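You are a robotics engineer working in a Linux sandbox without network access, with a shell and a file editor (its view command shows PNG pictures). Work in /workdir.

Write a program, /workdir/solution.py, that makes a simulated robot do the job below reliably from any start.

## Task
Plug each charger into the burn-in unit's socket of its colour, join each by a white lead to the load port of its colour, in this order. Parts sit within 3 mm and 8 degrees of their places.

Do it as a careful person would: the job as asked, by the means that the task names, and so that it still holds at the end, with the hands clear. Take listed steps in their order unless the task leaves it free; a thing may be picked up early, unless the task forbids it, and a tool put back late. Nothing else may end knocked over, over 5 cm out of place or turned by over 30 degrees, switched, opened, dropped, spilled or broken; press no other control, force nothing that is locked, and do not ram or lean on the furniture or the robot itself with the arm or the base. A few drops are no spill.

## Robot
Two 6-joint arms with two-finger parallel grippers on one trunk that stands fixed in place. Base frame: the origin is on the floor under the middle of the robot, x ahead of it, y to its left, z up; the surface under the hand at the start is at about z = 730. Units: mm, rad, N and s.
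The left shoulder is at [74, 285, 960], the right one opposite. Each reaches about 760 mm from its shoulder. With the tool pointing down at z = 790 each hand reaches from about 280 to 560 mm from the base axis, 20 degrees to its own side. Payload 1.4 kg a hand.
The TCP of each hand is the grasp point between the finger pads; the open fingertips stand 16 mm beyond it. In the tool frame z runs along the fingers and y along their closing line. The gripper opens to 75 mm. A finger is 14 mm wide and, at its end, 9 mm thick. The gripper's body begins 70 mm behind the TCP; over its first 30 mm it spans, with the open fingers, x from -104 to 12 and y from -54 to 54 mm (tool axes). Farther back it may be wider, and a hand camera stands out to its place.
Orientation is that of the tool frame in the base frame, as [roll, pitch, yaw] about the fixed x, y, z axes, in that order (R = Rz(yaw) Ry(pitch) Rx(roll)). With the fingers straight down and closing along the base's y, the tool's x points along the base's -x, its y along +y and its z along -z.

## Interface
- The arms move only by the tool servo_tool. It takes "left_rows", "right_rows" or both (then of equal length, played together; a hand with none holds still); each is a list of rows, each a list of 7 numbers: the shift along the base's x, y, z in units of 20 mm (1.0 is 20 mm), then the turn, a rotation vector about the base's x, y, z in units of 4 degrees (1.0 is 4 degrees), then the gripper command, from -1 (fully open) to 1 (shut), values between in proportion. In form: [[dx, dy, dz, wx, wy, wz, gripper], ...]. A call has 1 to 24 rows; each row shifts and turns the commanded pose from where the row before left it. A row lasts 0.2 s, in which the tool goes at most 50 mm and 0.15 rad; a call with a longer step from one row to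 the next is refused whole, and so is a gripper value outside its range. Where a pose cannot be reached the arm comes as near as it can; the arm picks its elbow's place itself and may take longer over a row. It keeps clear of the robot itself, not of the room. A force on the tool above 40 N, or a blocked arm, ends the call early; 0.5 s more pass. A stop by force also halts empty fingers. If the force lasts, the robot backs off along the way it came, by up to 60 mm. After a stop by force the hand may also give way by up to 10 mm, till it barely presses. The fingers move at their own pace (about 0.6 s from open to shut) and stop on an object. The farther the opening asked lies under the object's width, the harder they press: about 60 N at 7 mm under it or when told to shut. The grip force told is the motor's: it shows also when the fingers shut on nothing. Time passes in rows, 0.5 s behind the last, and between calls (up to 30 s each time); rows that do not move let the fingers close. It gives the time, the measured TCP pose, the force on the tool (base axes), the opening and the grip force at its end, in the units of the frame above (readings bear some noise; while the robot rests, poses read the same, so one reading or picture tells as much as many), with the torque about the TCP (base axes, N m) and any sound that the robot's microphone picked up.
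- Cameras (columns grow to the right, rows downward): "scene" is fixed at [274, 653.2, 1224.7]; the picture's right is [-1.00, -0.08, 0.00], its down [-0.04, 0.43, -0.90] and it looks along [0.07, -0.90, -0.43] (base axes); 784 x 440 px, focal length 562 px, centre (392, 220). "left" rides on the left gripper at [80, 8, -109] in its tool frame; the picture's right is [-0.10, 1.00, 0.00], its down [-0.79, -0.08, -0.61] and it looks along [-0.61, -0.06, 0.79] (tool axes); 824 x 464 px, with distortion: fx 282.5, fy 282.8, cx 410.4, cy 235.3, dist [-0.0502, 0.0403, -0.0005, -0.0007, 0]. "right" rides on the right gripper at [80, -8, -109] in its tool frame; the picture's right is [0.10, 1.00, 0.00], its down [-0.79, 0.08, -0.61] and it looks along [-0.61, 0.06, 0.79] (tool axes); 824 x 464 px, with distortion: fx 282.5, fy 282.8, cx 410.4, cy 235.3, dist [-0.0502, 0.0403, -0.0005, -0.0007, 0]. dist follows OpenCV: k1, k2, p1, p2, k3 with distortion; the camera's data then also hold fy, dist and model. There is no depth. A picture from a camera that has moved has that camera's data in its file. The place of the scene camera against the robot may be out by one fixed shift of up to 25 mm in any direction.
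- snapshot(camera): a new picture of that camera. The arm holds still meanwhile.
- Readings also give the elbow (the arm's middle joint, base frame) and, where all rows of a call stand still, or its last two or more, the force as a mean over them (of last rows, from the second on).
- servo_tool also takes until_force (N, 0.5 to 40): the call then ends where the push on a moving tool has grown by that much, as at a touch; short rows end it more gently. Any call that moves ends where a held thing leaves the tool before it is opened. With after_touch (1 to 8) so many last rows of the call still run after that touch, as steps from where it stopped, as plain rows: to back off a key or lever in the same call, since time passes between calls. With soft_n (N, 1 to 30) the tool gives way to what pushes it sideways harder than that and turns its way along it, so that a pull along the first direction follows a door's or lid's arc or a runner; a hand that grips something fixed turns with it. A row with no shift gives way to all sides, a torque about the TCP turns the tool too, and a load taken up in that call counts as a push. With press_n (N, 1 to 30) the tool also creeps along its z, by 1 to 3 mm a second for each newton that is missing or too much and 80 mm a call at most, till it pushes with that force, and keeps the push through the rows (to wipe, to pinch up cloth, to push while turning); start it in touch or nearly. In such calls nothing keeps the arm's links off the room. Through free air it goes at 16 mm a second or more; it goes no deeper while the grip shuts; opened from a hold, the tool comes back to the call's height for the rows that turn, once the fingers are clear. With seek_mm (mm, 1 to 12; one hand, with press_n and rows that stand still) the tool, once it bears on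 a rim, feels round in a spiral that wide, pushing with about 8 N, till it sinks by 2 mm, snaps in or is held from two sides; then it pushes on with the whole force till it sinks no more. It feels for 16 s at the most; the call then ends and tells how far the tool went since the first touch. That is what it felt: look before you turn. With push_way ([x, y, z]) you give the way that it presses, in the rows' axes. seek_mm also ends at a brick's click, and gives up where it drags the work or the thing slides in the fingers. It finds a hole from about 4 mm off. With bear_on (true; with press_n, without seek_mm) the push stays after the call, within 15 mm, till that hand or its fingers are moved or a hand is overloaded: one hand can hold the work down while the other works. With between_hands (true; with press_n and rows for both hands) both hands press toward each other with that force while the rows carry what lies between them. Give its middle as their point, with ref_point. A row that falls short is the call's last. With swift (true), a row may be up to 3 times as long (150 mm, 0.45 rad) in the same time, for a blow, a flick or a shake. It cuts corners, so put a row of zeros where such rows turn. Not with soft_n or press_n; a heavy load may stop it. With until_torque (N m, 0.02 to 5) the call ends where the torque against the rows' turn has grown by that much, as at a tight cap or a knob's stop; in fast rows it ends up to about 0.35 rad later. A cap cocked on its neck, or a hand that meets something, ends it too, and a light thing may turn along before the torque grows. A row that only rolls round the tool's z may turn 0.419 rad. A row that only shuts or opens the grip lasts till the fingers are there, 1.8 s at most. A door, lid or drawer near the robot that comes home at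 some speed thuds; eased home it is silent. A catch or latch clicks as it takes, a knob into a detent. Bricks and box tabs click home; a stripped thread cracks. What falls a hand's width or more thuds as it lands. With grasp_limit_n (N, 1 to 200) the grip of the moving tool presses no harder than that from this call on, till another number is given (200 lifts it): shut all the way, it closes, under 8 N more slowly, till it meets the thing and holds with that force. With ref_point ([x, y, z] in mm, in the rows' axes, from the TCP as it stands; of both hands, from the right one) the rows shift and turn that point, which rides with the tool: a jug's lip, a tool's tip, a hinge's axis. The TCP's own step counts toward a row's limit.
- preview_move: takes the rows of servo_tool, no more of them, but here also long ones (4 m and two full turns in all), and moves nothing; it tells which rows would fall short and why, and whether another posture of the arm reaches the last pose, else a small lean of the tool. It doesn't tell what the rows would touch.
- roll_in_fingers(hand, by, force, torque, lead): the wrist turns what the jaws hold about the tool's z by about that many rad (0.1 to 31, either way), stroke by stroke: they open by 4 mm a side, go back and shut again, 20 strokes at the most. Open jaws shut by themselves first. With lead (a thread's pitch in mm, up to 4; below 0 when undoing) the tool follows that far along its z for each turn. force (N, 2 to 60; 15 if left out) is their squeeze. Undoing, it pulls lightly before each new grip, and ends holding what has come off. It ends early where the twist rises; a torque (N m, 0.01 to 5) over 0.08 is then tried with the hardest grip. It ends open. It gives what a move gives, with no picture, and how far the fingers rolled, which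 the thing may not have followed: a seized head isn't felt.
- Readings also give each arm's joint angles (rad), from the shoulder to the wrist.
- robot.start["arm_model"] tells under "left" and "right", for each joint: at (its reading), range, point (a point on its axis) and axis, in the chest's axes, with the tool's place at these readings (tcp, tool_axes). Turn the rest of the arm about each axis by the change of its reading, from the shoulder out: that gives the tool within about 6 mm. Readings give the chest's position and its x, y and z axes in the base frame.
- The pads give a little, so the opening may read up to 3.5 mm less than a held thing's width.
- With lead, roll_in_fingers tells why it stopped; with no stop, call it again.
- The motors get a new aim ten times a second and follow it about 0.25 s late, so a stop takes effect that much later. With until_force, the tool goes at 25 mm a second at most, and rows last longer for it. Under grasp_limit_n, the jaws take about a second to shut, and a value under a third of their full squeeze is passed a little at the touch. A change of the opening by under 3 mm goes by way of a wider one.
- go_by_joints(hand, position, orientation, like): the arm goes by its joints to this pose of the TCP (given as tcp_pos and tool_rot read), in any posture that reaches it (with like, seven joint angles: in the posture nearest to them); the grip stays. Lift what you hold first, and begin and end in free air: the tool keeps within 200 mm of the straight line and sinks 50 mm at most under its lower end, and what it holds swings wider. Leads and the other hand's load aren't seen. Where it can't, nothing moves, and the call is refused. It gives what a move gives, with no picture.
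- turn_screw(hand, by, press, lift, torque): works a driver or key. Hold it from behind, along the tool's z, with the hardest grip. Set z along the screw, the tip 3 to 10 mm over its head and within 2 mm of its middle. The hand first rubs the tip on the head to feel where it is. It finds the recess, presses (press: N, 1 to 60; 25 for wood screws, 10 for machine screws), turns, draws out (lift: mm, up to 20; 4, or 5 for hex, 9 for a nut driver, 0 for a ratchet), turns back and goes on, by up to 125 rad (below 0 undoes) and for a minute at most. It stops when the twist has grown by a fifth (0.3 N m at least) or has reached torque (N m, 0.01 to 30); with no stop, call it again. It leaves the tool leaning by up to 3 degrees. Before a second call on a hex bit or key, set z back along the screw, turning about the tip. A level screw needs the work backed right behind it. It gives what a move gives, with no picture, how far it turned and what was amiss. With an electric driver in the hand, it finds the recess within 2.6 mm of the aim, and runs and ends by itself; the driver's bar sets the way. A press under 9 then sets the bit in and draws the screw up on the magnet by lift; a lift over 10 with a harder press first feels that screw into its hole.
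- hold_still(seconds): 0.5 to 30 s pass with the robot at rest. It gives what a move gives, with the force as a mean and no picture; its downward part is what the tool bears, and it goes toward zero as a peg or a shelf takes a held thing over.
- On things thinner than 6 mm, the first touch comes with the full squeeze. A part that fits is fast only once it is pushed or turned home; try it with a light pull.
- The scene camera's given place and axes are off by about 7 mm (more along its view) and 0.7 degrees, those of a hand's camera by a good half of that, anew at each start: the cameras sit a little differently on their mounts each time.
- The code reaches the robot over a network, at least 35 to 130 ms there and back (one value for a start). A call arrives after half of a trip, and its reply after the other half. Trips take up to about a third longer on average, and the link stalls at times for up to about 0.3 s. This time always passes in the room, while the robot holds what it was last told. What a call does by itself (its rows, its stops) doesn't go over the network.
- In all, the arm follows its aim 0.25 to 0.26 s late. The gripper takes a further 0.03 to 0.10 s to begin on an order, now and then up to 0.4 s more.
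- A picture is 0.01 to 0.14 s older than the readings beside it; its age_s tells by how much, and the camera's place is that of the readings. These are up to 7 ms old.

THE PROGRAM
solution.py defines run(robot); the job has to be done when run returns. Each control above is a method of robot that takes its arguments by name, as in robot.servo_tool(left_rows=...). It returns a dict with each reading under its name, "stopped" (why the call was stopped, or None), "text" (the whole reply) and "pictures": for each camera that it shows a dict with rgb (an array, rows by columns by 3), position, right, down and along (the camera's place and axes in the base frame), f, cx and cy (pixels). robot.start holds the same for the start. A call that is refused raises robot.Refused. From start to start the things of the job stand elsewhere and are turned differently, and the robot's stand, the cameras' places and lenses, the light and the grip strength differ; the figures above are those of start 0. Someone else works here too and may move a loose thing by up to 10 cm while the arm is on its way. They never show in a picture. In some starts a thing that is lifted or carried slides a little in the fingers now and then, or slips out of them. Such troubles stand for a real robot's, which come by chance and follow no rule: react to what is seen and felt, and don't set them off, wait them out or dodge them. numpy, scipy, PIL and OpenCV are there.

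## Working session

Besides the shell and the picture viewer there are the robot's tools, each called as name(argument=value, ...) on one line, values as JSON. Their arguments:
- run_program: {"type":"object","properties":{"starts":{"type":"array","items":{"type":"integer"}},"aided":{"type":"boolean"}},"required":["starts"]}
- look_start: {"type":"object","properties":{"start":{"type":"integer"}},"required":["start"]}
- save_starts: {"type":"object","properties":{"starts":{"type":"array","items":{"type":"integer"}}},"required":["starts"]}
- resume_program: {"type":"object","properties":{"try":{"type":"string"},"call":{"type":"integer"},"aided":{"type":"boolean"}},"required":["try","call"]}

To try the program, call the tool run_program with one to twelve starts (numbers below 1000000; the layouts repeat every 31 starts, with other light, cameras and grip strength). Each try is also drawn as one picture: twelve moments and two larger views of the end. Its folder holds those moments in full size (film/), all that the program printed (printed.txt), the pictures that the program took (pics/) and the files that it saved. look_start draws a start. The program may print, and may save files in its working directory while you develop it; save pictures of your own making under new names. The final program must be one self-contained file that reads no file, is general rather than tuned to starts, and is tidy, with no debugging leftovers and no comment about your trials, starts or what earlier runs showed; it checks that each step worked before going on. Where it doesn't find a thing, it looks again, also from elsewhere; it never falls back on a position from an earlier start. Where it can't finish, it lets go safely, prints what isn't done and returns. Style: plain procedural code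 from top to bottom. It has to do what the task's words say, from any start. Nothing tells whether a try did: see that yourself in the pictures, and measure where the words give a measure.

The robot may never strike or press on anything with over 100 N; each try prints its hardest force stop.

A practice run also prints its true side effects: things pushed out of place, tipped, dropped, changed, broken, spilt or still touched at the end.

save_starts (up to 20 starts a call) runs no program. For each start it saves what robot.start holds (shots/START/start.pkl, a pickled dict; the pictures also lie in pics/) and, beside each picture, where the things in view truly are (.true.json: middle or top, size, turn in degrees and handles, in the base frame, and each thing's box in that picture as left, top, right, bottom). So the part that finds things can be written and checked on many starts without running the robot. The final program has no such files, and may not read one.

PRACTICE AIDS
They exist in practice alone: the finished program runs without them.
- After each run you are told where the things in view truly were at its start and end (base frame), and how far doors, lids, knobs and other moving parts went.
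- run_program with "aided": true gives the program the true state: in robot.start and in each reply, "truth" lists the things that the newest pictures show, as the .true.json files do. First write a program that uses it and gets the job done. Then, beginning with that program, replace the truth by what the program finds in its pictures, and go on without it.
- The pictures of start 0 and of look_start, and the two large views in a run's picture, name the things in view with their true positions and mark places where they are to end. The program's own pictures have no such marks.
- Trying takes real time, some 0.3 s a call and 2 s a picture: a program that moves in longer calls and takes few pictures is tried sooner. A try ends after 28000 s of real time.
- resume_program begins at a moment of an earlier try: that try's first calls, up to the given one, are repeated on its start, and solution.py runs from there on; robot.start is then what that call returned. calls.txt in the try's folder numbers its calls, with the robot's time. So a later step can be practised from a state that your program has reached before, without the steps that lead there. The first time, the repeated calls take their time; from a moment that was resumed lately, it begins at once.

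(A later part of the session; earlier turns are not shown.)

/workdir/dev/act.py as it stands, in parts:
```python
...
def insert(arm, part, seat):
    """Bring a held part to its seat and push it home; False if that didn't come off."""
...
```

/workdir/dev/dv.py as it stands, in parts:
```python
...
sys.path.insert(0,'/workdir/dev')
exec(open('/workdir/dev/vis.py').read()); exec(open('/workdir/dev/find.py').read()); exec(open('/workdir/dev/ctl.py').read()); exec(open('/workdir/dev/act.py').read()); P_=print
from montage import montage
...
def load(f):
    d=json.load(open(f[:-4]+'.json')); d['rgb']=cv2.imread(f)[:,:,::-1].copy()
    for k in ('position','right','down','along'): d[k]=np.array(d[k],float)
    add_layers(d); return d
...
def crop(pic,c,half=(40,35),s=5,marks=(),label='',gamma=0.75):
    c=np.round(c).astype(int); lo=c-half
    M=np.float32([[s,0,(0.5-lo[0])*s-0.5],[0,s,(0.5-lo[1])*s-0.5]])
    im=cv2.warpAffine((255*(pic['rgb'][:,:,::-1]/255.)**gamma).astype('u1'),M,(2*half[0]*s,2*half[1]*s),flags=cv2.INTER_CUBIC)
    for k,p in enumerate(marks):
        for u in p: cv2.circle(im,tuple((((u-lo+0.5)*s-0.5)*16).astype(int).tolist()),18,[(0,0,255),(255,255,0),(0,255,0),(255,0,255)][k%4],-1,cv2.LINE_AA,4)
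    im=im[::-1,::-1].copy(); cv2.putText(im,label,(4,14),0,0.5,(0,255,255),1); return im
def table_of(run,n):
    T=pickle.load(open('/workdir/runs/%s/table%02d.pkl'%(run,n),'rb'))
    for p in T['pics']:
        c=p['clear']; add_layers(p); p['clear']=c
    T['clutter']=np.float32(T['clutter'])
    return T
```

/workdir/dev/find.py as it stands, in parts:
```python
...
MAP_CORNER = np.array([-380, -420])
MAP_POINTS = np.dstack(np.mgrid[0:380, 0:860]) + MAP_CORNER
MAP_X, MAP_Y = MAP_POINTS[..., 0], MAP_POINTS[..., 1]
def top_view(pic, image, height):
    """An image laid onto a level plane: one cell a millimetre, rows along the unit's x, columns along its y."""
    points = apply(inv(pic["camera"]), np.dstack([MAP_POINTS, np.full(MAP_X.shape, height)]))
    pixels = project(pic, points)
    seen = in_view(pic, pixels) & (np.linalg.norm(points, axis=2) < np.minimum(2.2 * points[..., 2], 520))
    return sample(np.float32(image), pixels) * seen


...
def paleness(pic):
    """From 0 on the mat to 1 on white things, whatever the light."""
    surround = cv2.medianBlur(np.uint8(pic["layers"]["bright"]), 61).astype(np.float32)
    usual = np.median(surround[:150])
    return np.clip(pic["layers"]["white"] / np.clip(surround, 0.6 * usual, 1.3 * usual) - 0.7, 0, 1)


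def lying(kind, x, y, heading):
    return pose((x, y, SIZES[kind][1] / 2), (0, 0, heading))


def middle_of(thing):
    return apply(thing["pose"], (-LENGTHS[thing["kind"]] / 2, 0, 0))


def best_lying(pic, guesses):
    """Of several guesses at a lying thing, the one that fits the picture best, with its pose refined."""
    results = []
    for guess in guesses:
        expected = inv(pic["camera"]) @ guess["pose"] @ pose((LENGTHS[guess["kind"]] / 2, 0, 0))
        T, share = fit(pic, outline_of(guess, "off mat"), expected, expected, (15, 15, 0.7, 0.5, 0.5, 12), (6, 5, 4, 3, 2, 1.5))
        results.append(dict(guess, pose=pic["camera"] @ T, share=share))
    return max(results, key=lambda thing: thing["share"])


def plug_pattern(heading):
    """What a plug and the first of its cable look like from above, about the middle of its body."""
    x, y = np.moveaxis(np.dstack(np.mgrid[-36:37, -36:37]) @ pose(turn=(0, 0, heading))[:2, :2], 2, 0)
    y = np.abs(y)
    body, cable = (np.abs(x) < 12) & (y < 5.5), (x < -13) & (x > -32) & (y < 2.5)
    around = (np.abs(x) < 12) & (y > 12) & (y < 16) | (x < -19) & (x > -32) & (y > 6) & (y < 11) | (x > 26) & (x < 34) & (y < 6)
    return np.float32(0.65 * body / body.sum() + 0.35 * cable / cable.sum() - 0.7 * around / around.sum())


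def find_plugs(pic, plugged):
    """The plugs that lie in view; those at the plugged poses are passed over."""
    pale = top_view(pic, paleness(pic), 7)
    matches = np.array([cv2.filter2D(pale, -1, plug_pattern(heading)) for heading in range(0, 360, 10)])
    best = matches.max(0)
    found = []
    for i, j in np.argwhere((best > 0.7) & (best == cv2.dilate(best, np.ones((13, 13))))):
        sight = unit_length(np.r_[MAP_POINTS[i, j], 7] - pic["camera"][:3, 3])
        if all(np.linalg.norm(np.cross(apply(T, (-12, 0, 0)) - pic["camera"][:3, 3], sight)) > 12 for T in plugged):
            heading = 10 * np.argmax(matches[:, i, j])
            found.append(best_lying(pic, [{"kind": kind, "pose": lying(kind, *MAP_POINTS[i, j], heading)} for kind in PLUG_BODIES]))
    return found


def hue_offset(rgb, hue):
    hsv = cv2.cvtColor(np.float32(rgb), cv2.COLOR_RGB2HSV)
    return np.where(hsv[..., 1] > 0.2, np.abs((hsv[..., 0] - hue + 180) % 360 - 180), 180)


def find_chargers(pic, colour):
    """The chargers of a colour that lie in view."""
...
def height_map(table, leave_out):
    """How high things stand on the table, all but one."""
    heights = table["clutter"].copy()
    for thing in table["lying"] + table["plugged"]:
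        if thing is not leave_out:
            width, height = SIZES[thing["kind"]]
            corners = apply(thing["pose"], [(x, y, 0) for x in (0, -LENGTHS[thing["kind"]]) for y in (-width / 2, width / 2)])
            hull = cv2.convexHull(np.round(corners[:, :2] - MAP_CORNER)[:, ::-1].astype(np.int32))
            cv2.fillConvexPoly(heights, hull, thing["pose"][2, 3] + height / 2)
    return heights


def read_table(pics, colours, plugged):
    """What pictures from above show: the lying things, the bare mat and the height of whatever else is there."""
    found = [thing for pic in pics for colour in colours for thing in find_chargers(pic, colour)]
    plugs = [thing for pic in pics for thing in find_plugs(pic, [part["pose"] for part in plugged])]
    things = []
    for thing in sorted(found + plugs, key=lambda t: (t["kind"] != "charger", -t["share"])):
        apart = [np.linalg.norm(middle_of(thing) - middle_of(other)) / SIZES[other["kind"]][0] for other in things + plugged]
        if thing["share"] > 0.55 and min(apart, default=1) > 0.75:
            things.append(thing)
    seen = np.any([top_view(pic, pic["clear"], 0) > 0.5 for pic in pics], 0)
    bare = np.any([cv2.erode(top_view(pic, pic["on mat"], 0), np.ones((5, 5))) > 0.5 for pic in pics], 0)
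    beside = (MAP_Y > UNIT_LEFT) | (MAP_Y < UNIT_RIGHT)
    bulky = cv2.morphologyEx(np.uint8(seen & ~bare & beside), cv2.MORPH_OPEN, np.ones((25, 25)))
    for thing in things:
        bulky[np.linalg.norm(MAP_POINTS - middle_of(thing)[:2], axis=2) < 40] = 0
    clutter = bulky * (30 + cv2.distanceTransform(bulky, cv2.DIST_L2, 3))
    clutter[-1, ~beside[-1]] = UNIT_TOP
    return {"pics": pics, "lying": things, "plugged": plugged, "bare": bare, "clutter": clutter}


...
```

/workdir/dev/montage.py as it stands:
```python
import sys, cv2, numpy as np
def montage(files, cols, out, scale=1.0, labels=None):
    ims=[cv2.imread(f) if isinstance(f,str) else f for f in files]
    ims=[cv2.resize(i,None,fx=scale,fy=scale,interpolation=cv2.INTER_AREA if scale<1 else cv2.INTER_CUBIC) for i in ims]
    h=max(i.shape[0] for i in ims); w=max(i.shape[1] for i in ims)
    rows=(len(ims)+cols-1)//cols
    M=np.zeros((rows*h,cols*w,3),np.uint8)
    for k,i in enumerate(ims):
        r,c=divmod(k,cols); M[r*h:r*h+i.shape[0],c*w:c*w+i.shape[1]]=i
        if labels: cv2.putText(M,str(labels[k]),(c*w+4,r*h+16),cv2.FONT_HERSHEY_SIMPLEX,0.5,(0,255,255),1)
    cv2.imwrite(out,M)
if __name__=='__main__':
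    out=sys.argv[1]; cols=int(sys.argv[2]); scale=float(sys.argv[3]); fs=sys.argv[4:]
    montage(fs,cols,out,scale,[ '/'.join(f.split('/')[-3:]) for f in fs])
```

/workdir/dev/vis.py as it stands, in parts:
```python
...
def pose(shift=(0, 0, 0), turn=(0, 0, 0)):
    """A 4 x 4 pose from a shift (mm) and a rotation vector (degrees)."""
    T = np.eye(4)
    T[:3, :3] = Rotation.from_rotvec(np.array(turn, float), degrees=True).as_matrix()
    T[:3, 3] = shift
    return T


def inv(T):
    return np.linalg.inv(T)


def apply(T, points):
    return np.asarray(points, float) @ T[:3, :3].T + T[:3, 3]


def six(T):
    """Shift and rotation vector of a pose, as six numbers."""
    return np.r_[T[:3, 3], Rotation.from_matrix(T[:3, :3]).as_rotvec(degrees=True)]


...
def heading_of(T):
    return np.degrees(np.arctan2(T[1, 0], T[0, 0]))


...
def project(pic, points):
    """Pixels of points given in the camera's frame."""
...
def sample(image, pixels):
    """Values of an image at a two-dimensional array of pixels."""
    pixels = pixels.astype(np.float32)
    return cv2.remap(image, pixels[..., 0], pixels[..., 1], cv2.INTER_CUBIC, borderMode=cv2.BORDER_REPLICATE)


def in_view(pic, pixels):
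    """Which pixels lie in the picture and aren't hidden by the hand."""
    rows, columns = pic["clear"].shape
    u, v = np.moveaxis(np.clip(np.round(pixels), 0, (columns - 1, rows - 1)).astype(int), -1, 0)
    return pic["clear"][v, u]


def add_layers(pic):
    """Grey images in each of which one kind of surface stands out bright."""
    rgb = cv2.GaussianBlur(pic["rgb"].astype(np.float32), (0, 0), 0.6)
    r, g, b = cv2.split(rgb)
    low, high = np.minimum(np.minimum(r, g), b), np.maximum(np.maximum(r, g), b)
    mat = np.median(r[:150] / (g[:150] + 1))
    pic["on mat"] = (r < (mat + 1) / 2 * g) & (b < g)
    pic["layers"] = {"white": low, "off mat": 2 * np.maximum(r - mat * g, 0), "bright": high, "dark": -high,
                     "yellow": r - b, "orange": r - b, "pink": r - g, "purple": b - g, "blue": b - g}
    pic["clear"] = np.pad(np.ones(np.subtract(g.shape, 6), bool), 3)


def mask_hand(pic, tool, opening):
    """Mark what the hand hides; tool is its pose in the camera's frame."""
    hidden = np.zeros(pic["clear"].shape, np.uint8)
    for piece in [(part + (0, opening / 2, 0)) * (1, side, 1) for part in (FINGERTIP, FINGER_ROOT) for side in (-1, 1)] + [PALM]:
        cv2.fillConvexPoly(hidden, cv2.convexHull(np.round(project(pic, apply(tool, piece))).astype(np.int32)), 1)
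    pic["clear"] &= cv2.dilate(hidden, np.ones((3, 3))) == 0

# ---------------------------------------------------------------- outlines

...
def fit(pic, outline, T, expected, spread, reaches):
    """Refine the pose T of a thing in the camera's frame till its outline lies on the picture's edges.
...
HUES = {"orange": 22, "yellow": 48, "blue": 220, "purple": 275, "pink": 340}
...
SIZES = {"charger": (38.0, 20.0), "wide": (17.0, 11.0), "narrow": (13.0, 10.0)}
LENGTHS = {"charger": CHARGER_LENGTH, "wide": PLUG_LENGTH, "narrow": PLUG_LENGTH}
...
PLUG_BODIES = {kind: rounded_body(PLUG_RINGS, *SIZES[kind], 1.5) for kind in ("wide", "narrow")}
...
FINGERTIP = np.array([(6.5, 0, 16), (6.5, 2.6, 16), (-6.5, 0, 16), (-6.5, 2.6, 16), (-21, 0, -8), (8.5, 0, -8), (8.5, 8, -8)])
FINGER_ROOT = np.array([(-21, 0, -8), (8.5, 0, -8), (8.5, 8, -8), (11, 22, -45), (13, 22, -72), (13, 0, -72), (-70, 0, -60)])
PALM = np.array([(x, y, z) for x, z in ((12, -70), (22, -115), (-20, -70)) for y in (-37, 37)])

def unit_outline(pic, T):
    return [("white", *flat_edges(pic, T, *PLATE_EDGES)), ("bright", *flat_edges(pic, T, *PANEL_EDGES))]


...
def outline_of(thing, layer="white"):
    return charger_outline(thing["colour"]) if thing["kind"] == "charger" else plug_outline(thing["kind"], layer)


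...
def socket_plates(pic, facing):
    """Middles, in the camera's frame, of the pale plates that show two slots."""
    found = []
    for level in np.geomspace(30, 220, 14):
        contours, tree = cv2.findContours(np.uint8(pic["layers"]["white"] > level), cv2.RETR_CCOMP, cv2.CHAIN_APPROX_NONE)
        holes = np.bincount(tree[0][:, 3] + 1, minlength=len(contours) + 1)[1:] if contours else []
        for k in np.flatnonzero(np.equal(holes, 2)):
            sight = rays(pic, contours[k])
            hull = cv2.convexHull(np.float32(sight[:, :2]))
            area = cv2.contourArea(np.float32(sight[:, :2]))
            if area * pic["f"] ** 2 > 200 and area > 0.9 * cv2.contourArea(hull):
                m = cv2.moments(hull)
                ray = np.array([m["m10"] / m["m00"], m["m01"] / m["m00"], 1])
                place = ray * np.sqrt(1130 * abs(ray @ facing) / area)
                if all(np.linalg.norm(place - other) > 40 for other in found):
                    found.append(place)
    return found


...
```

View /workdir/dev/m.png

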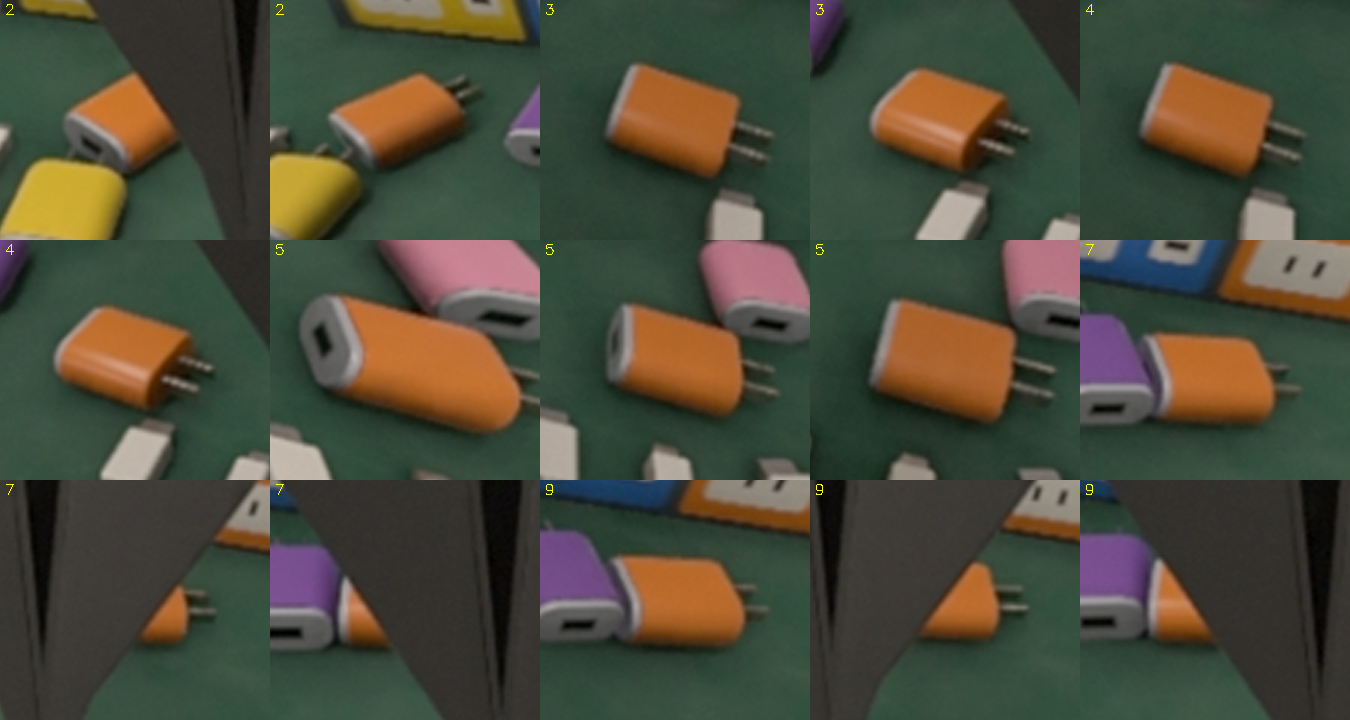

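```bash
cd /workdir; python - <<'E'
import re
s=open('dev/find.py').read()
old=s[s.index("def best_lying"):s.index("def plug_pattern")]
new='''def best_lying(pic, guesses):
    """Of several guesses at a lying thing, the one that fits the picture best, with its pose refined."""
    results = []
    for guess in guesses:
        length = LENGTHS[guess["kind"]]
        expected = inv(pic["camera"]) @ guess["pose"] @ pose((length / 2, 0, 0))
        T, share = fit(pic, outline_of(guess, "off mat"), expected, expected, (15, 15, 0.7, 0.5, 0.5, 12), (6, 5, 4, 3, 2, 1.5))
        axis = project(pic, apply(T, np.linspace((-length - 20, 0, 0), (20, 0, 0), 20)))
        merit = share * (1 + in_view(pic, axis).mean()) / 2
        if guess["kind"] == "charger":  # Its white cap tells the back from the front.
            cap = project(pic, apply(T, np.linspace((1 - length, -8, 8.5), (1 - length, 8, 8.5), 9)))[None]
            low, high = (sample(pic["layers"][layer], cap) for layer in ("white", "bright"))
            merit += 0.5 * np.mean(np.clip((2 * low - high) / pic["light"], 0, 1) * in_view(pic, cap))
        results.append(dict(guess, pose=pic["camera"] @ T, share=share, merit=merit))
    return max(results, key=lambda thing: thing["merit"])


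'''
s=s.replace(old,new)
old=s[s.index("def find_plugs"):s.index("def hue_offset")]
new='''def find_plugs(pic):
    """The plugs that lie in view."""
    pale = top_view(pic, paleness(pic), 7)
    matches = np.array([cv2.filter2D(pale, -1, plug_pattern(heading)) for heading in range(0, 360, 10)])
    best = matches.max(0)
    found = []
    for i, j in np.argwhere((best > 0.7) & (best == cv2.dilate(best, np.ones((13, 13)))) & (MAP_X < -12)):
        heading = 10 * np.argmax(matches[:, i, j])
        found.append(best_lying(pic, [{"kind": kind, "pose": lying(kind, *MAP_POINTS[i, j], heading)} for kind in PLUG_BODIES]))
    return found


'''
s=s.replace(old,new)
s=s.replace('''    surround = cv2.medianBlur(np.uint8(pic["layers"]["bright"]), 61).astype(np.float32)
    usual = np.median(surround[:150])
    return np.clip(pic["layers"]["white"] / np.clip(surround, 0.6 * usual, 1.3 * usual) - 0.7, 0, 1)''','''    surround = cv2.medianBlur(np.uint8(pic["layers"]["bright"]), 61).astype(np.float32)
    return np.clip(pic["layers"]["white"] / np.clip(surround, 0.6 * pic["light"], 1.3 * pic["light"]) - 0.7, 0, 1)''')
old=s[s.index("    found = [thing for pic in pics for colour"):s.index("    seen = np.any")]
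new='''    found = []
    for pic in pics:
        hide(pic, [apply(inv(pic["camera"]) @ part["pose"], box_of(part["kind"], 1.5)) for part in plugged])
        found += find_plugs(pic) + [thing for colour in colours for thing in find_chargers(pic, colour)]
    things = []
    for thing in sorted(found, key=lambda t: -t["merit"]):
        apart = [np.linalg.norm(middle_of(thing) - middle_of(other)) / SIZES[other["kind"]][0] for other in things]
        if thing["share"] > 0.55 and min(apart, default=1) > 0.75:
            things.append(thing)
'''
s=s.replace(old,new)
s=s.replace('''            width, height = SIZES[thing["kind"]]
            corners = apply(thing["pose"], [(x, y, 0) for x in (0, -LENGTHS[thing["kind"]]) for y in (-width / 2, width / 2)])
            hull = cv2.convexHull(np.round(corners[:, :2] - MAP_CORNER)[:, ::-1].astype(np.int32))
            cv2.fillConvexPoly(heights, hull, thing["pose"][2, 3] + height / 2)
    return heights''','''            corners = apply(thing["pose"], box_of(thing["kind"]))
            paint(heights, (corners[:, :2] - MAP_CORNER)[:, ::-1], corners[:, 2].max())
    return heights''')
open('dev/find.py','w').write(s)
s=open('dev/vis.py').read()
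old=s[s.index("def mask_hand"):s.index("# ---------------------------------------------------------------- outlines")]
new='''def paint(image, pixels, value):
    cv2.fillConvexPoly(image, cv2.convexHull(np.round(pixels).astype(np.int32)), float(value))


def hide(pic, bodies):
    """Mark what convex bodies cover; their corners are in the camera's frame."""
    hidden = np.zeros(pic["clear"].shape, np.uint8)
    for corners in bodies:
        paint(hidden, project(pic, corners), 1)
    pic["clear"] = pic["clear"] & (cv2.dilate(hidden, np.ones((3, 3))) == 0)


def hide_hand(pic, tool, opening):
    fingers = [(part + (0, opening / 2, 0)) * (1, side, 1) for part in (FINGERTIP, FINGER_ROOT) for side in (-1, 1)]
    hide(pic, [apply(tool, corners) for corners in fingers + [PALM]])

'''
s=s.replace(old,new)
s=s.replace('''    pic["on mat"] =''','''    pic["light"] = np.median(high[:150]) + 1
    pic["on mat"] =''')
s=s.replace('''def unit_outline(pic, T):''','''def box_of(kind, margin=0.0):
    """The corners of a part's body, whose front is at x = 0."""
    y, z = np.divide(SIZES[kind], 2) + margin
    return np.array([(x, sy * y, sz * z) for x in (margin, -LENGTHS[kind] - margin) for sy in (-1, 1) for sz in (-1, 1)])


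def unit_outline(pic, T):''')
open('dev/vis.py','w').write(s)
s=open('dev/ctl.py').read().replace('mask_hand(','hide_hand('); open('dev/ctl.py','w').write(s)
E
cat > dev/t20.py <<'E'
import sys; sys.path.insert(0,'dev')
exec(open('dev/dv.py').read())
from multiprocessing import Pool
import time
cv2.setNumThreads(1); np.set_printoptions(precision=1)
def fmt(T): return ' '.join('%s(%d,%d,%d)%d'%(t.get('colour',t['kind'])[:2],*t['pose'][:2,3],heading_of(t['pose']),100*t['merit']) for t in sorted(T['lying'],key=lambda t:(t['kind']!='charger',-t['pose'][1,3])))
def one(a):
    run,n=a; T=table_of(run,n); t=time.time()
    R=read_table(T['pics'],[c for c in HUES if c not in [p.get('colour') for p in T['plugged']]],T['plugged'])
    return '%s #%d %.0fs '%(run,n,time.time()-t)+fmt(R)
if __name__=='__main__':
    jobs=[]
    for a in sys.argv[1:]:
        run,ns=a.split(':'); jobs+=[(run,int(n)) for n in ns.split(',')]
    for o in Pool(2).imap(one,jobs): print(o,flush=True)
E
python dev/t20.py 014_start0:2,3,4,9,11 014_start6:2,12,15,18,22,30,38 014_start1:40,44,48
```

```text
014_start0 #2 17s ye(-124,172,0)146 pu(-49,87,3)140 pi(-40,-128,-4)149 bl(-53,-218,3)147 wi(-95,256,-6)87 na(-99,214,-3)70 wi(-179,132,20)98 na(-164,93,20)80 wi(-157,-23,-9)96 na(-163,-64,-9)95 wi(-165,-105,9)95 na(-159,-147,12)97 wi(-167,-210,-25)97 na(-185,-248,-25)92
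014_start0 #3 18s ye(-123,172,0)148 pu(-49,87,3)143 or(-122,-23,-105)148 pi(-40,-128,-3)148 bl(-53,-219,2)145 wi(-94,256,-5)89 na(-98,214,-5)66 wi(-179,132,20)97 na(-163,93,20)79 wi(-156,-24,-8)89 na(-162,-64,-8)96 wi(-164,-106,9)89 na(-159,-147,12)97 wi(-167,-210,-25)95 na(-184,-248,-25)92
014_start0 #4 16s pu(-49,87,3)140 or(-122,-23,-105)147 pi(-40,-128,-3)147 bl(-53,-219,2)148 wi(-94,256,-4)88 na(-98,214,-5)78 wi(-179,132,20)94 na(-164,92,21)78 wi(-156,-23,-8)92 na(-163,-65,-9)93 wi(-164,-105,9)92 na(-159,-147,13)96 wi(-167,-210,-25)95 na(-184,-247,-24)86
014_start0 #9 36s pu(-51,96,14)143 or(-66,26,-78)107 pi(-40,-128,-3)148 bl(-53,-219,2)146 wi(-95,256,-4)92 na(-99,214,-5)88 wi(-179,132,20)93 na(-164,93,20)96 wi(-156,-24,-9)98 na(-163,-65,-8)99 wi(-165,-104,9)92 na(-159,-147,12)97 wi(-167,-210,-25)97 na(-184,-248,-25)95
014_start0 #11 35s pu(-52,97,14)142 or(-66,26,-78)97 pi(-40,-128,-3)148 bl(-50,-224,4)147 wi(-96,257,-4)90 na(-99,214,-5)83 wi(-181,132,20)97 na(-165,93,20)97 wi(-156,-24,-9)95 na(-162,-65,-8)97 wi(-164,-105,9)93 na(-159,-147,12)97 wi(-166,-210,-25)98 na(-184,-248,-26)98
014_start6 #2 17s ye(-134,175,1)147 or(-68,159,22)136 pu(-56,70,19)141 pi(-39,-131,0)147 bl(-56,-230,-19)146 wi(-120,257,9)91 na(-112,216,7)56 wi(-152,121,3)87 na(-150,78,4)95 wi(-160,-13,-11)90 na(-168,-54,-12)100 wi(-141,-115,3)96 na(-139,-157,2)97 wi(-197,-197,23)89 na(-180,-235,23)97
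014_start6 #12 8s wi(-123,258,8)95 na(-110,218,14)92 wi(-156,120,4)83 na(-152,78,4)96 wi(-159,-13,-12)90 na(-170,-54,-11)96 wi(-141,-115,2)98 na(-141,-157,2)96 na(-99,-254,-19)97
014_start6 #15 8s wi(-122,258,9)92 na(-110,218,14)83 wi(-152,121,4)81 na(-152,78,4)100 wi(-161,-14,-12)92 na(-169,-54,-11)98 wi(-141,-115,2)100 na(-140,-157,2)97
014_start6 #18 19s wi(-119,257,8)93 na(-110,218,15)91 wi(-152,121,3)95 na(-149,79,3)100 wi(-159,-13,-12)89 na(-167,-54,-11)100 wi(-141,-115,2)100 na(-138,-157,3)98
014_start6 #22 19s wi(-120,257,9)91 na(-111,217,12)92 wi(-152,121,3)99 na(-149,79,3)98 wi(-160,-12,-12)94 na(-167,-54,-11)100
014_start6 #30 18s wi(-120,258,8)90 na(-111,218,12)90 wi(-152,121,3)98 na(-148,79,3)98
014_start6 #38 18s wi(-119,262,12)93 na(-116,244,30)86 wi(-117,158,-1)93 na(-138,75,-31)95
014_start1 #40 10s ye(-91,268,0)145 wi(-166,262,23)85 na(-148,224,23)85 wi(-136,83,-21)83 na(-151,43,-21)95 wi(-192,-1,5)91 na(-184,-42,3)93
014_start1 #44 22s ye(-91,268,0)143 wi(-166,262,23)88 na(-148,224,23)95 wi(-121,126,7)99 wi(-136,82,-21)86 na(-151,44,-21)98 na(-178,-42,-62)99 wi(-82,-62,-171)61 na(-79,-71,166)65multiprocessing.pool.RemoteTraceback: 
"""
Traceback (most recent call last):
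  File "/workdir/dev/t20.py", line 8, in one
    run,n=a; T=table_of(run,n); t=time.time()
               ~~~~~~~~^^^^^^^
  File "<string>", line 34, in table_of
FileNotFoundError: [Errno 2] No such file or directory: '/workdir/runs/014_start1/table48.pkl'
"""

The above exception was the direct cause of the following exception:

Traceback (most recent call last):
  File "/workdir/dev/t20.py", line 15, in <module>
    for o in Pool(2).imap(one,jobs): print(o,flush=True)
             ~~~~~~~~~~~~^^^^^^^^^^
FileNotFoundError: [Errno 2] No such file or directory: '/workdir/runs/014_start1/table48.pkl'
```

```bash
cd /workdir; cat > dev/t19.py <<'E'
import sys; sys.path.insert(0,'dev')
exec(open('dev/dv.py').read())
ims=[]
T=table_of('014_start0',2)
for p in T['pics']:
    for t in find_chargers(p,'orange'): print(six(t['pose']),t['share'],t['merit'])
    for h in (-29,):
        t=best_lying(p,[dict(kind='charger',colour='orange',pose=lying('charger',-83,161,h))]); print('  true start',six(t['pose']),t['share'],t['merit'])
        E=inv(p['camera'])@t['pose']
        ims.append(crop(p,project(p,apply(E,(-20,0,0))),(45,40),5,[project(p,apply(E,X)) for l,X,N in outline_of(t)(p,E)]))
    m=top_view(p,hue_offset(p['rgb'],HUES['orange'])<16,14)
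    ims.append(cv2.resize(np.dstack([np.uint8(np.clip(m,0,1)*255)]*3)[180:380,480:705][::-1,::-1],None,fx=2,fy=2))
T=table_of('014_start1',44)
for p in T['pics'][1:4]:
    ims.append(crop(p,project(p,apply(inv(p['camera']),(-80,-65,5))),(112,100),2))
montage(ims,4,'dev/m.png',0.8)
E
python dev/t19.py
```

```text
[ -46.54  374.9    10.02    0.01   -0.   -178.  ] 0.19820064047108527 0.6982006404710852
  true start [-65.62 148.53  10.     0.01  -0.01 -33.36] 0.8704262239387236 1.1528196679540428
[-63.19 148.8    9.95  -0.04   0.02 -31.88] 0.549816385904948 1.0498163859049479
  true start [-63.16 148.88   9.94  -0.04   0.02 -31.62] 0.5416159311930339 1.041615931193034
```

View /workdir/dev/m.png

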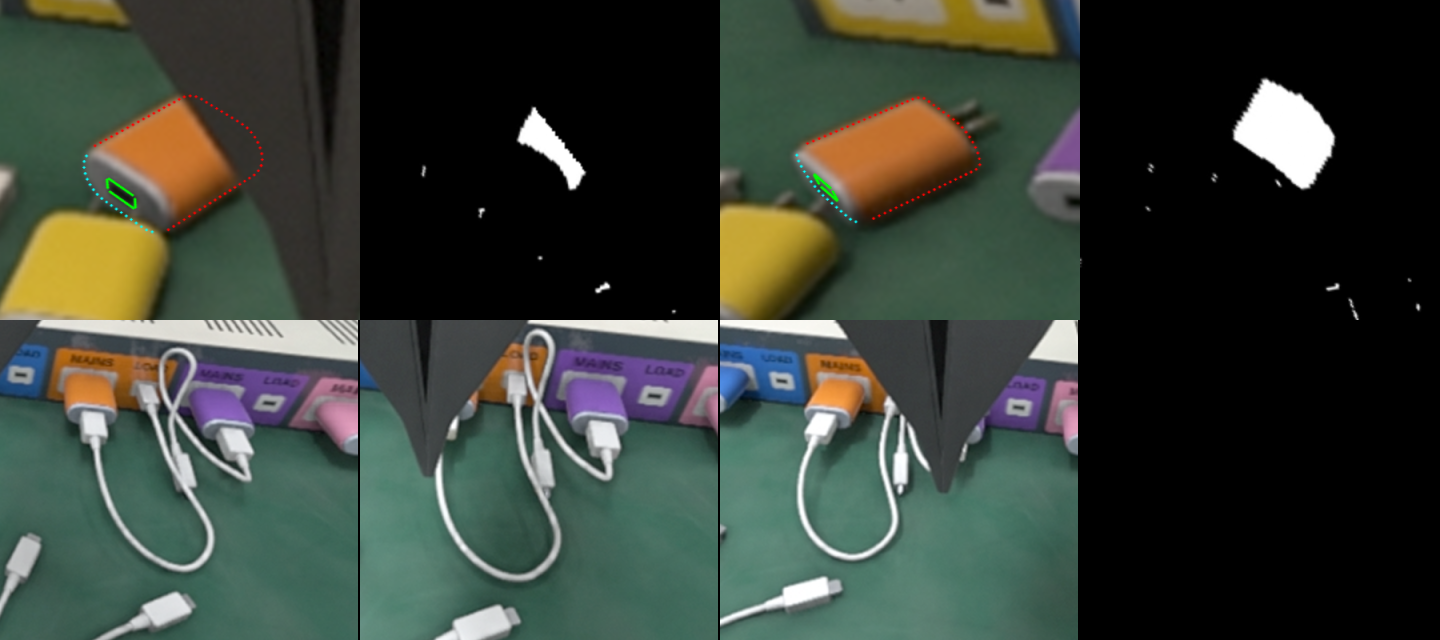

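```bash
cd /workdir; python dev/cmdlog.py 014_start1 754-797 | cut -c1-150; python dev/cmdlog.py 014_start0 182-197| cut -c1-150
```

```text
754 r 6 aim [ 374.4 -428.4  772.2] read-aim [-0.8  0.5  3.6] [0.1 0.2 0.1] F [-0.1 -1.  -1.2] None 
755 r 16 aim [ 442.6 -318.1  787.1] read-aim [-3.2 -1.2  2.4] [ 0.1  0.9 -0.9] F [-1.4  0.3  1.8] None 
756 r 3 aim [ 442.6 -318.1  782.4] read-aim [-2.3 -0.4  3.9] [ 0.1  0.8 -0.8] F [-0.7 -0.4  1.1] None 
758 r 6 aim [ 383.4 -322.7  785.8] read-aim [ 0.6 -0.1  3.7] [-0.  -0.2 -0.6] F [ 1.8  0.6 -1.3] None 
760 r 8 aim [ 382.3 -323.5  745.7] read-aim [-1.8 -0.4  4.2] [-0.   0.5 -0.2] F [0.4 0.7 1.3] None 
761 r 2 aim [ 382.3 -323.5  745.7] read-aim [-1.8 -1.2  4.2] [ 0.1  0.5 -0.3] F [0.3 0.2 1.2] None 
762 r 7 aim [ 360.5 -324.7  784.9] read-aim [0.3 1.3 3. ] [-0.1 -0.2 -0.1] F [ 1.  -1.1 -0.5] None 
763 r 4 aim [ 360.8 -323.4  820.3] read-aim [-2.3  1.1  2.4] [-0.   0.1  0.1] F [ 0.  -0.3 -1.6] None 
764 r 11 aim [300.  -72.8 890. ] read-aim [0.4 0.3 2. ] [-0.1 -0.3  0.4] F [-1.2 -1.4 -1.4] None 
766 r 9 aim [ 300.  -274.5  890. ] read-aim [-3.3 -2.   3.5] [-0.4  0.8 -1. ] F [ 1.4 -0.2 -0.1] None 
769 r 11 aim [ 381.9 -319.7  810. ] read-aim [-5.2  0.5  2.6] [0.1 0.8 0.6] F [-0.5  0.3  1.1] None 
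771 r 7 aim [ 385.4 -321.   768.8] read-aim [-4.1 -1.2  2.6] [-0.2  0.5 -0.4] F [0.7 0.6 1.5] None 
773 r 5 aim [ 385.1 -321.4  740.4] read-aim [-7.7 -0.9  0.2] [-0.3  1.9 -0.2] F [-7.8  0.4 11.9] None 
775 r 3 aim [ 388.9 -320.4  740.1] read-aim [-10.9  -1.9   0.1] [-0.4  2.2 -0.7] F [-16.9   1.8  24.3] None 
777 r 3 aim [ 389.6 -319.6  739.6] read-aim [-11.4  -2.6   0.2] [-0.7  2.1 -0.3] F [-22.9   1.9  33.5] None 
779 r 3 aim [ 389.7 -319.6  739.3] read-aim [-12.2  -3.    1.2] [-0.8  2.2 -0.1] F [-7.8  0.3 14.8] None 
781 r 3 aim [ 389.4 -320.1  739.8] read-aim [-11.9  -2.8   0.7] [-0.8  2.3 -0.6] F [-9.4  1.4 14.8] None 
783 r 5 aim [ 377.5 -322.9  816.8] read-aim [-10.4  -2.    0.1] [-0.1  1.5 -0.2] F [-0.3  0.3 -1.6] None 
784 r 14 aim [330.   26.3 860. ] read-aim [-11.6  -3.    0.5] [-1.3  1.2  1. ] F [-2.8 -2.6  1. ] None 
786 r 6 aim [300.  -74.9 890. ] read-aim [-11.9  -3.3   1.1] [-1.8  1.9 -0.2] F [1.8 2.  0.9] None 
788 r 6 aim [ 330.  -164.7  860. ] read-aim [-12.6  -4.2  -0.6] [-1.8  2.  -0.2] F [ 0.8  1.2 -0.4] None 
790 r 6 aim [ 300.  -272.5  890. ] read-aim [-9.6 -4.2  0.5] [-1.7  1.5 -0.2] F [ 1.9  0.4 -1.1] None 
792 r 6 aim [ 330.  -381.4  860. ] read-aim [-15.7  -6.1  -1.1] [-1.6  2.3 -0.3] F [-1.7  0.   0.1] None 
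795 r 11 aim [ 382.4 -318.4  809.9] read-aim [-11.   -2.1  -1.1] [-0.4  2.7  0.4] F [-0.7  0.5  1.9] None 
797 r 7 aim [ 385.3 -320.2  769.4] read-aim [-13.1  -4.5  -0.8] [-0.6  2.5 -0.9] F [-0.8  0.2  1.9] None 

182 r 5 aim [ 451.7 -193.9  779.3] read-aim [-2.1  0.2 -4.3] [-0.   0.2  0.2] F [-0.8 -0.1 -2.2] None 
183 r 12 aim [509.4 -98.2 792.9] read-aim [-0.7  1.4 -0.6] [ 0.6 -0.3 -0.4] F [-3.  -1.9 -1. ] None 
185 r 7 aim [505.4 -96.6 762.4] read-aim [25.8 10.8 15. ] [  2.  -10.1  -0.9] F [-24.1  -6.    9.8] None OOR
186 r 2 aim [531.2 -85.8 777.4] read-aim [-41.4  -7.4 -31.6] [-4.4 13.1 -9.5] F [-23.4  -4.  -15.9] None OOR
187 r 7 aim [ 499.2 -110.8  780.8] read-aim [16.9 -0.7 32.1] [  5.2 -13.9   7.4] F [-4.3 -0.5  0.4] None 
188 r 5 aim [ 516.1 -111.5  838.2] read-aim [11.7 -3.8 27.8] [  4.1 -12.3   7.5] F [ 0.4  0.7 -0.3] None 
189 r 23 aim [330.   82.5 860. ] read-aim [ 35.7 -10.9  28.2] [-7.8 -0.7 21.4] F [-1.7 -2.9  0.5] None OOR
190 r 6 aim [330.   82.5 860. ] read-aim [ -7.1 -12.3  -3.6] [-2.9  2.5 -0.2] F [ 2.2  3.  -0.7] None 
192 r 6 aim [300.  -17.5 890. ] read-aim [-6.9 -9.3 -1.1] [-2.6  2.4 -1. ] F [0.7 2.1 0.3] None 
194 r 6 aim [ 330.  -107.5  860. ] read-aim [ -9.1 -12.6  -0.3] [-2.7  2.7 -1. ] F [ 2.   1.5 -0.5] None 
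196 r 6 aim [ 300.  -217.5  890. ] read-aim [ -7.  -11.3  -1.1] [-2.5  2.2 -1.1] F [1.5 0.3 0.1] None 
```

```bash
cd /workdir; python - <<'E'
import pickle,re,collections
c=collections.Counter()
for run in ('014_start1','014_start0','014_start6'):
    st,log=pickle.load(open('/workdir/runs/%s/log.pkl'%run,'rb'))
    for n,(name,k,r) in enumerate(log,1):
        for l in r['text'].split('\n'):
            if not l.startswith(('left_','right_','chest','right joints','left joints','time_s','stops so')):
                c[name[:4]+' '+re.sub(r'[-\d.]+','#',l)[:260]]+=1
    if run=='014_start1':
        for n in (777,779): print(n,[l for l in log[n-1][2]['text'].split('\n') if not l.startswith(('left_','chest','right joints','left joints','time_s'))][2:])
for k,v in c.most_common(40): print(v,k)
E
```

```text
777 ['right_contact_force: [-22.9, 1.9, 33.5]', 'right_mean force: [-22.22, 2.45, 31.66]', 'right_ft_torque: [0.39, -0.05, 0.18]', 'right_grip_width: 24.5', 'right_grip_force: 0.0', 'right_joint angles: [0.007, 0.464, 0.0, 2.674, -0.688, 1.789, 0.269]', 'right_elbow: [200.1, -298.9, 1194.0]', 'stops so far: 18, the hardest at 62 N']
779 ['right_contact_force: [-7.8, 0.3, 14.8]', 'right_mean force: [-9.04, 0.69, 14.95]', 'right_ft_torque: [0.25, -0.06, 0.11]', 'right_grip_width: 24.8', 'right_grip_force: 0.1', 'right_joint angles: [0.009, 0.459, 0.0, 2.677, -0.684, 1.792, 0.267]', 'right_elbow: [197.4, -298.3, 1199.9]', 'stops so far: 18, the hardest at 62 N']
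1307 snap taken
177 prev every row is in reach
67 prev right hand would fall short: row #, #, #, # (row #: joint # at its end (# is at the shoulder); short by # mm and # rad; no clear posture reaches the last pose from here)
26 serv stopped in row # (right hand): the force on the tool passed its limit at # N (the readings are from after the stop); the commanded pose is now the measured one
20 serv heard: snap
17 prev left hand would fall short: row #, #, #, # (row #: the arm can't take that pose from this posture; short by # mm and # rad; no clear posture reaches the last pose from here)
16 prev left hand would fall short: row #, #, #, # (row #: joint # at its end (# is at the shoulder); short by # mm and # rad; no clear posture reaches the last pose from here)
9 prev right hand would fall short: row #, #, #, # (row #: joint # at its end (# is at the shoulder); short by # mm and # rad; no clear posture reaches the last pose from here; it does with the tool turned by [#, #, #] rad about the base axes)
9 prev left hand would fall short: row #, #, #, # (row #: the arm can't take that pose from this posture; short by # mm and # rad; no clear posture reaches the last pose from here; it does with the tool turned by [#, #, #] rad about the base axes)
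7 prev right hand would fall short: row #, #, #, # (row #: joint #, # at its end (# is at the shoulder); short by # mm and # rad; no clear posture reaches the last pose from here)
7 prev right hand would fall short: row #, #, #, # (row #: the arm can't take that pose from this posture; short by # mm and # rad; no clear posture reaches the last pose from here)
6 serv stopped in row # (left hand): the force on the tool passed its limit at # N (the readings are from after the stop); the commanded pose is now the measured one
5 serv stopped in row # (right hand): the force on the tool passed its limit at # N (the readings are from after the stop) (hand on the robot's body); the commanded pose is now the measured one
4 serv right hand out of reach, approached as far as the arm can: row # (row #: the arm would meet the robot's body; short by # mm and # rad)
4 prev left hand would fall short: row #, #, #, # (row #: the arm is stretched; short by # mm and # rad; no clear posture reaches the last pose from here; it does with the tool turned by [#, #, #] rad about the base axes)
4 prev right hand would fall short: row # (row #: joint # at its end (# is at the shoulder); short by # mm and # rad; no clear posture reaches the last pose from here; it does with the tool turned by [#, #, #] rad about the base axes)
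2 serv right hand out of reach, approached as far as the arm can: row # (row #: joint # at its end (# is at the shoulder); short by # mm and # rad)
2 prev left hand would fall short: row #, #, #, # (row #: the arm can't take that pose from this posture; short by # mm and # rad; another posture of the arm reaches the last pose)
2 prev right hand would fall short: row #, #, #, # (row #: the arm can't take that pose from this posture; short by # mm and # rad; no clear posture reaches the last pose from here; it does with the tool turned by [#, #, #] rad about the base axes)
1 prev right hand would fall short: row # (row #: the arm can't take that pose from this posture; short by # mm and # rad; another posture of the arm reaches the last pose)
1 serv stopped in row # (right hand): the arm was blocked (hand on the robot's body); the commanded pose is now the measured one
1 prev right hand would fall short: row # (row #: the arm would meet the robot's body; short by # mm and # rad; no clear posture reaches the last pose from here; it does with the tool turned by [#, #, #] rad about the base axes)
1 prev right hand would fall short: row #, #, # (row #: the arm would meet the robot's body; short by # mm and # rad; no clear posture reaches the last pose from here; it does with the tool turned by [#, #, #] rad about the base axes)
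1 prev right hand would fall short: row #, #, #, # (row #: the arm is stretched; short by # mm and # rad; no clear posture reaches the last pose from here; it does with the tool turned by [#, #, #] rad about the base axes)
1 prev right hand would fall short: row #, #, #, # (row #: joint # at its end (# is at the shoulder); short by # mm and # rad; another posture of the arm reaches the last pose)
1 prev right hand would fall short: row #, #, # (row #: the arm can't take that pose from this posture; short by # mm and # rad; another posture of the arm reaches the last pose)
1 serv right hand out of reach, approached as far as the arm can: row # (row #: the arm can't take that pose from this posture; short by # mm and # rad)
1 prev left hand would fall short: row # (row #: the arm can't take that pose from this posture; short by # mm and # rad; another posture of the arm reaches the last pose)
1 prev right hand would fall short: row #, #, # (row #: joint # at its end (# is at the shoulder); short by # mm and # rad; another posture of the arm reaches the last pose)
1 prev left hand would fall short: row #, #, #, # (row #: joint # at its end (# is at the shoulder); short by # mm and # rad; no clear posture reaches the last pose from here; it does with the tool turned by [#, #, #] rad about the base axes)
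1 prev left hand would fall short: row # (row #: the arm is stretched; short by # mm and # rad; another posture of the arm reaches the last pose)
1 prev left hand would fall short: row #, #, # (row #: the arm is stretched; short by # mm and # rad; another posture of the arm reaches the last pose)
1 prev left hand would fall short: row #, #, #, # (row #: the arm would meet the other arm; short by # mm and # rad; no clear posture reaches the last pose from here)
1 prev left hand would fall short: row #, #, #, # (row #: the arm would meet the other arm; short by # mm and # rad; no clear posture reaches the last pose from here; it does with the tool turned by [#, #, #] rad about the base axes)
```

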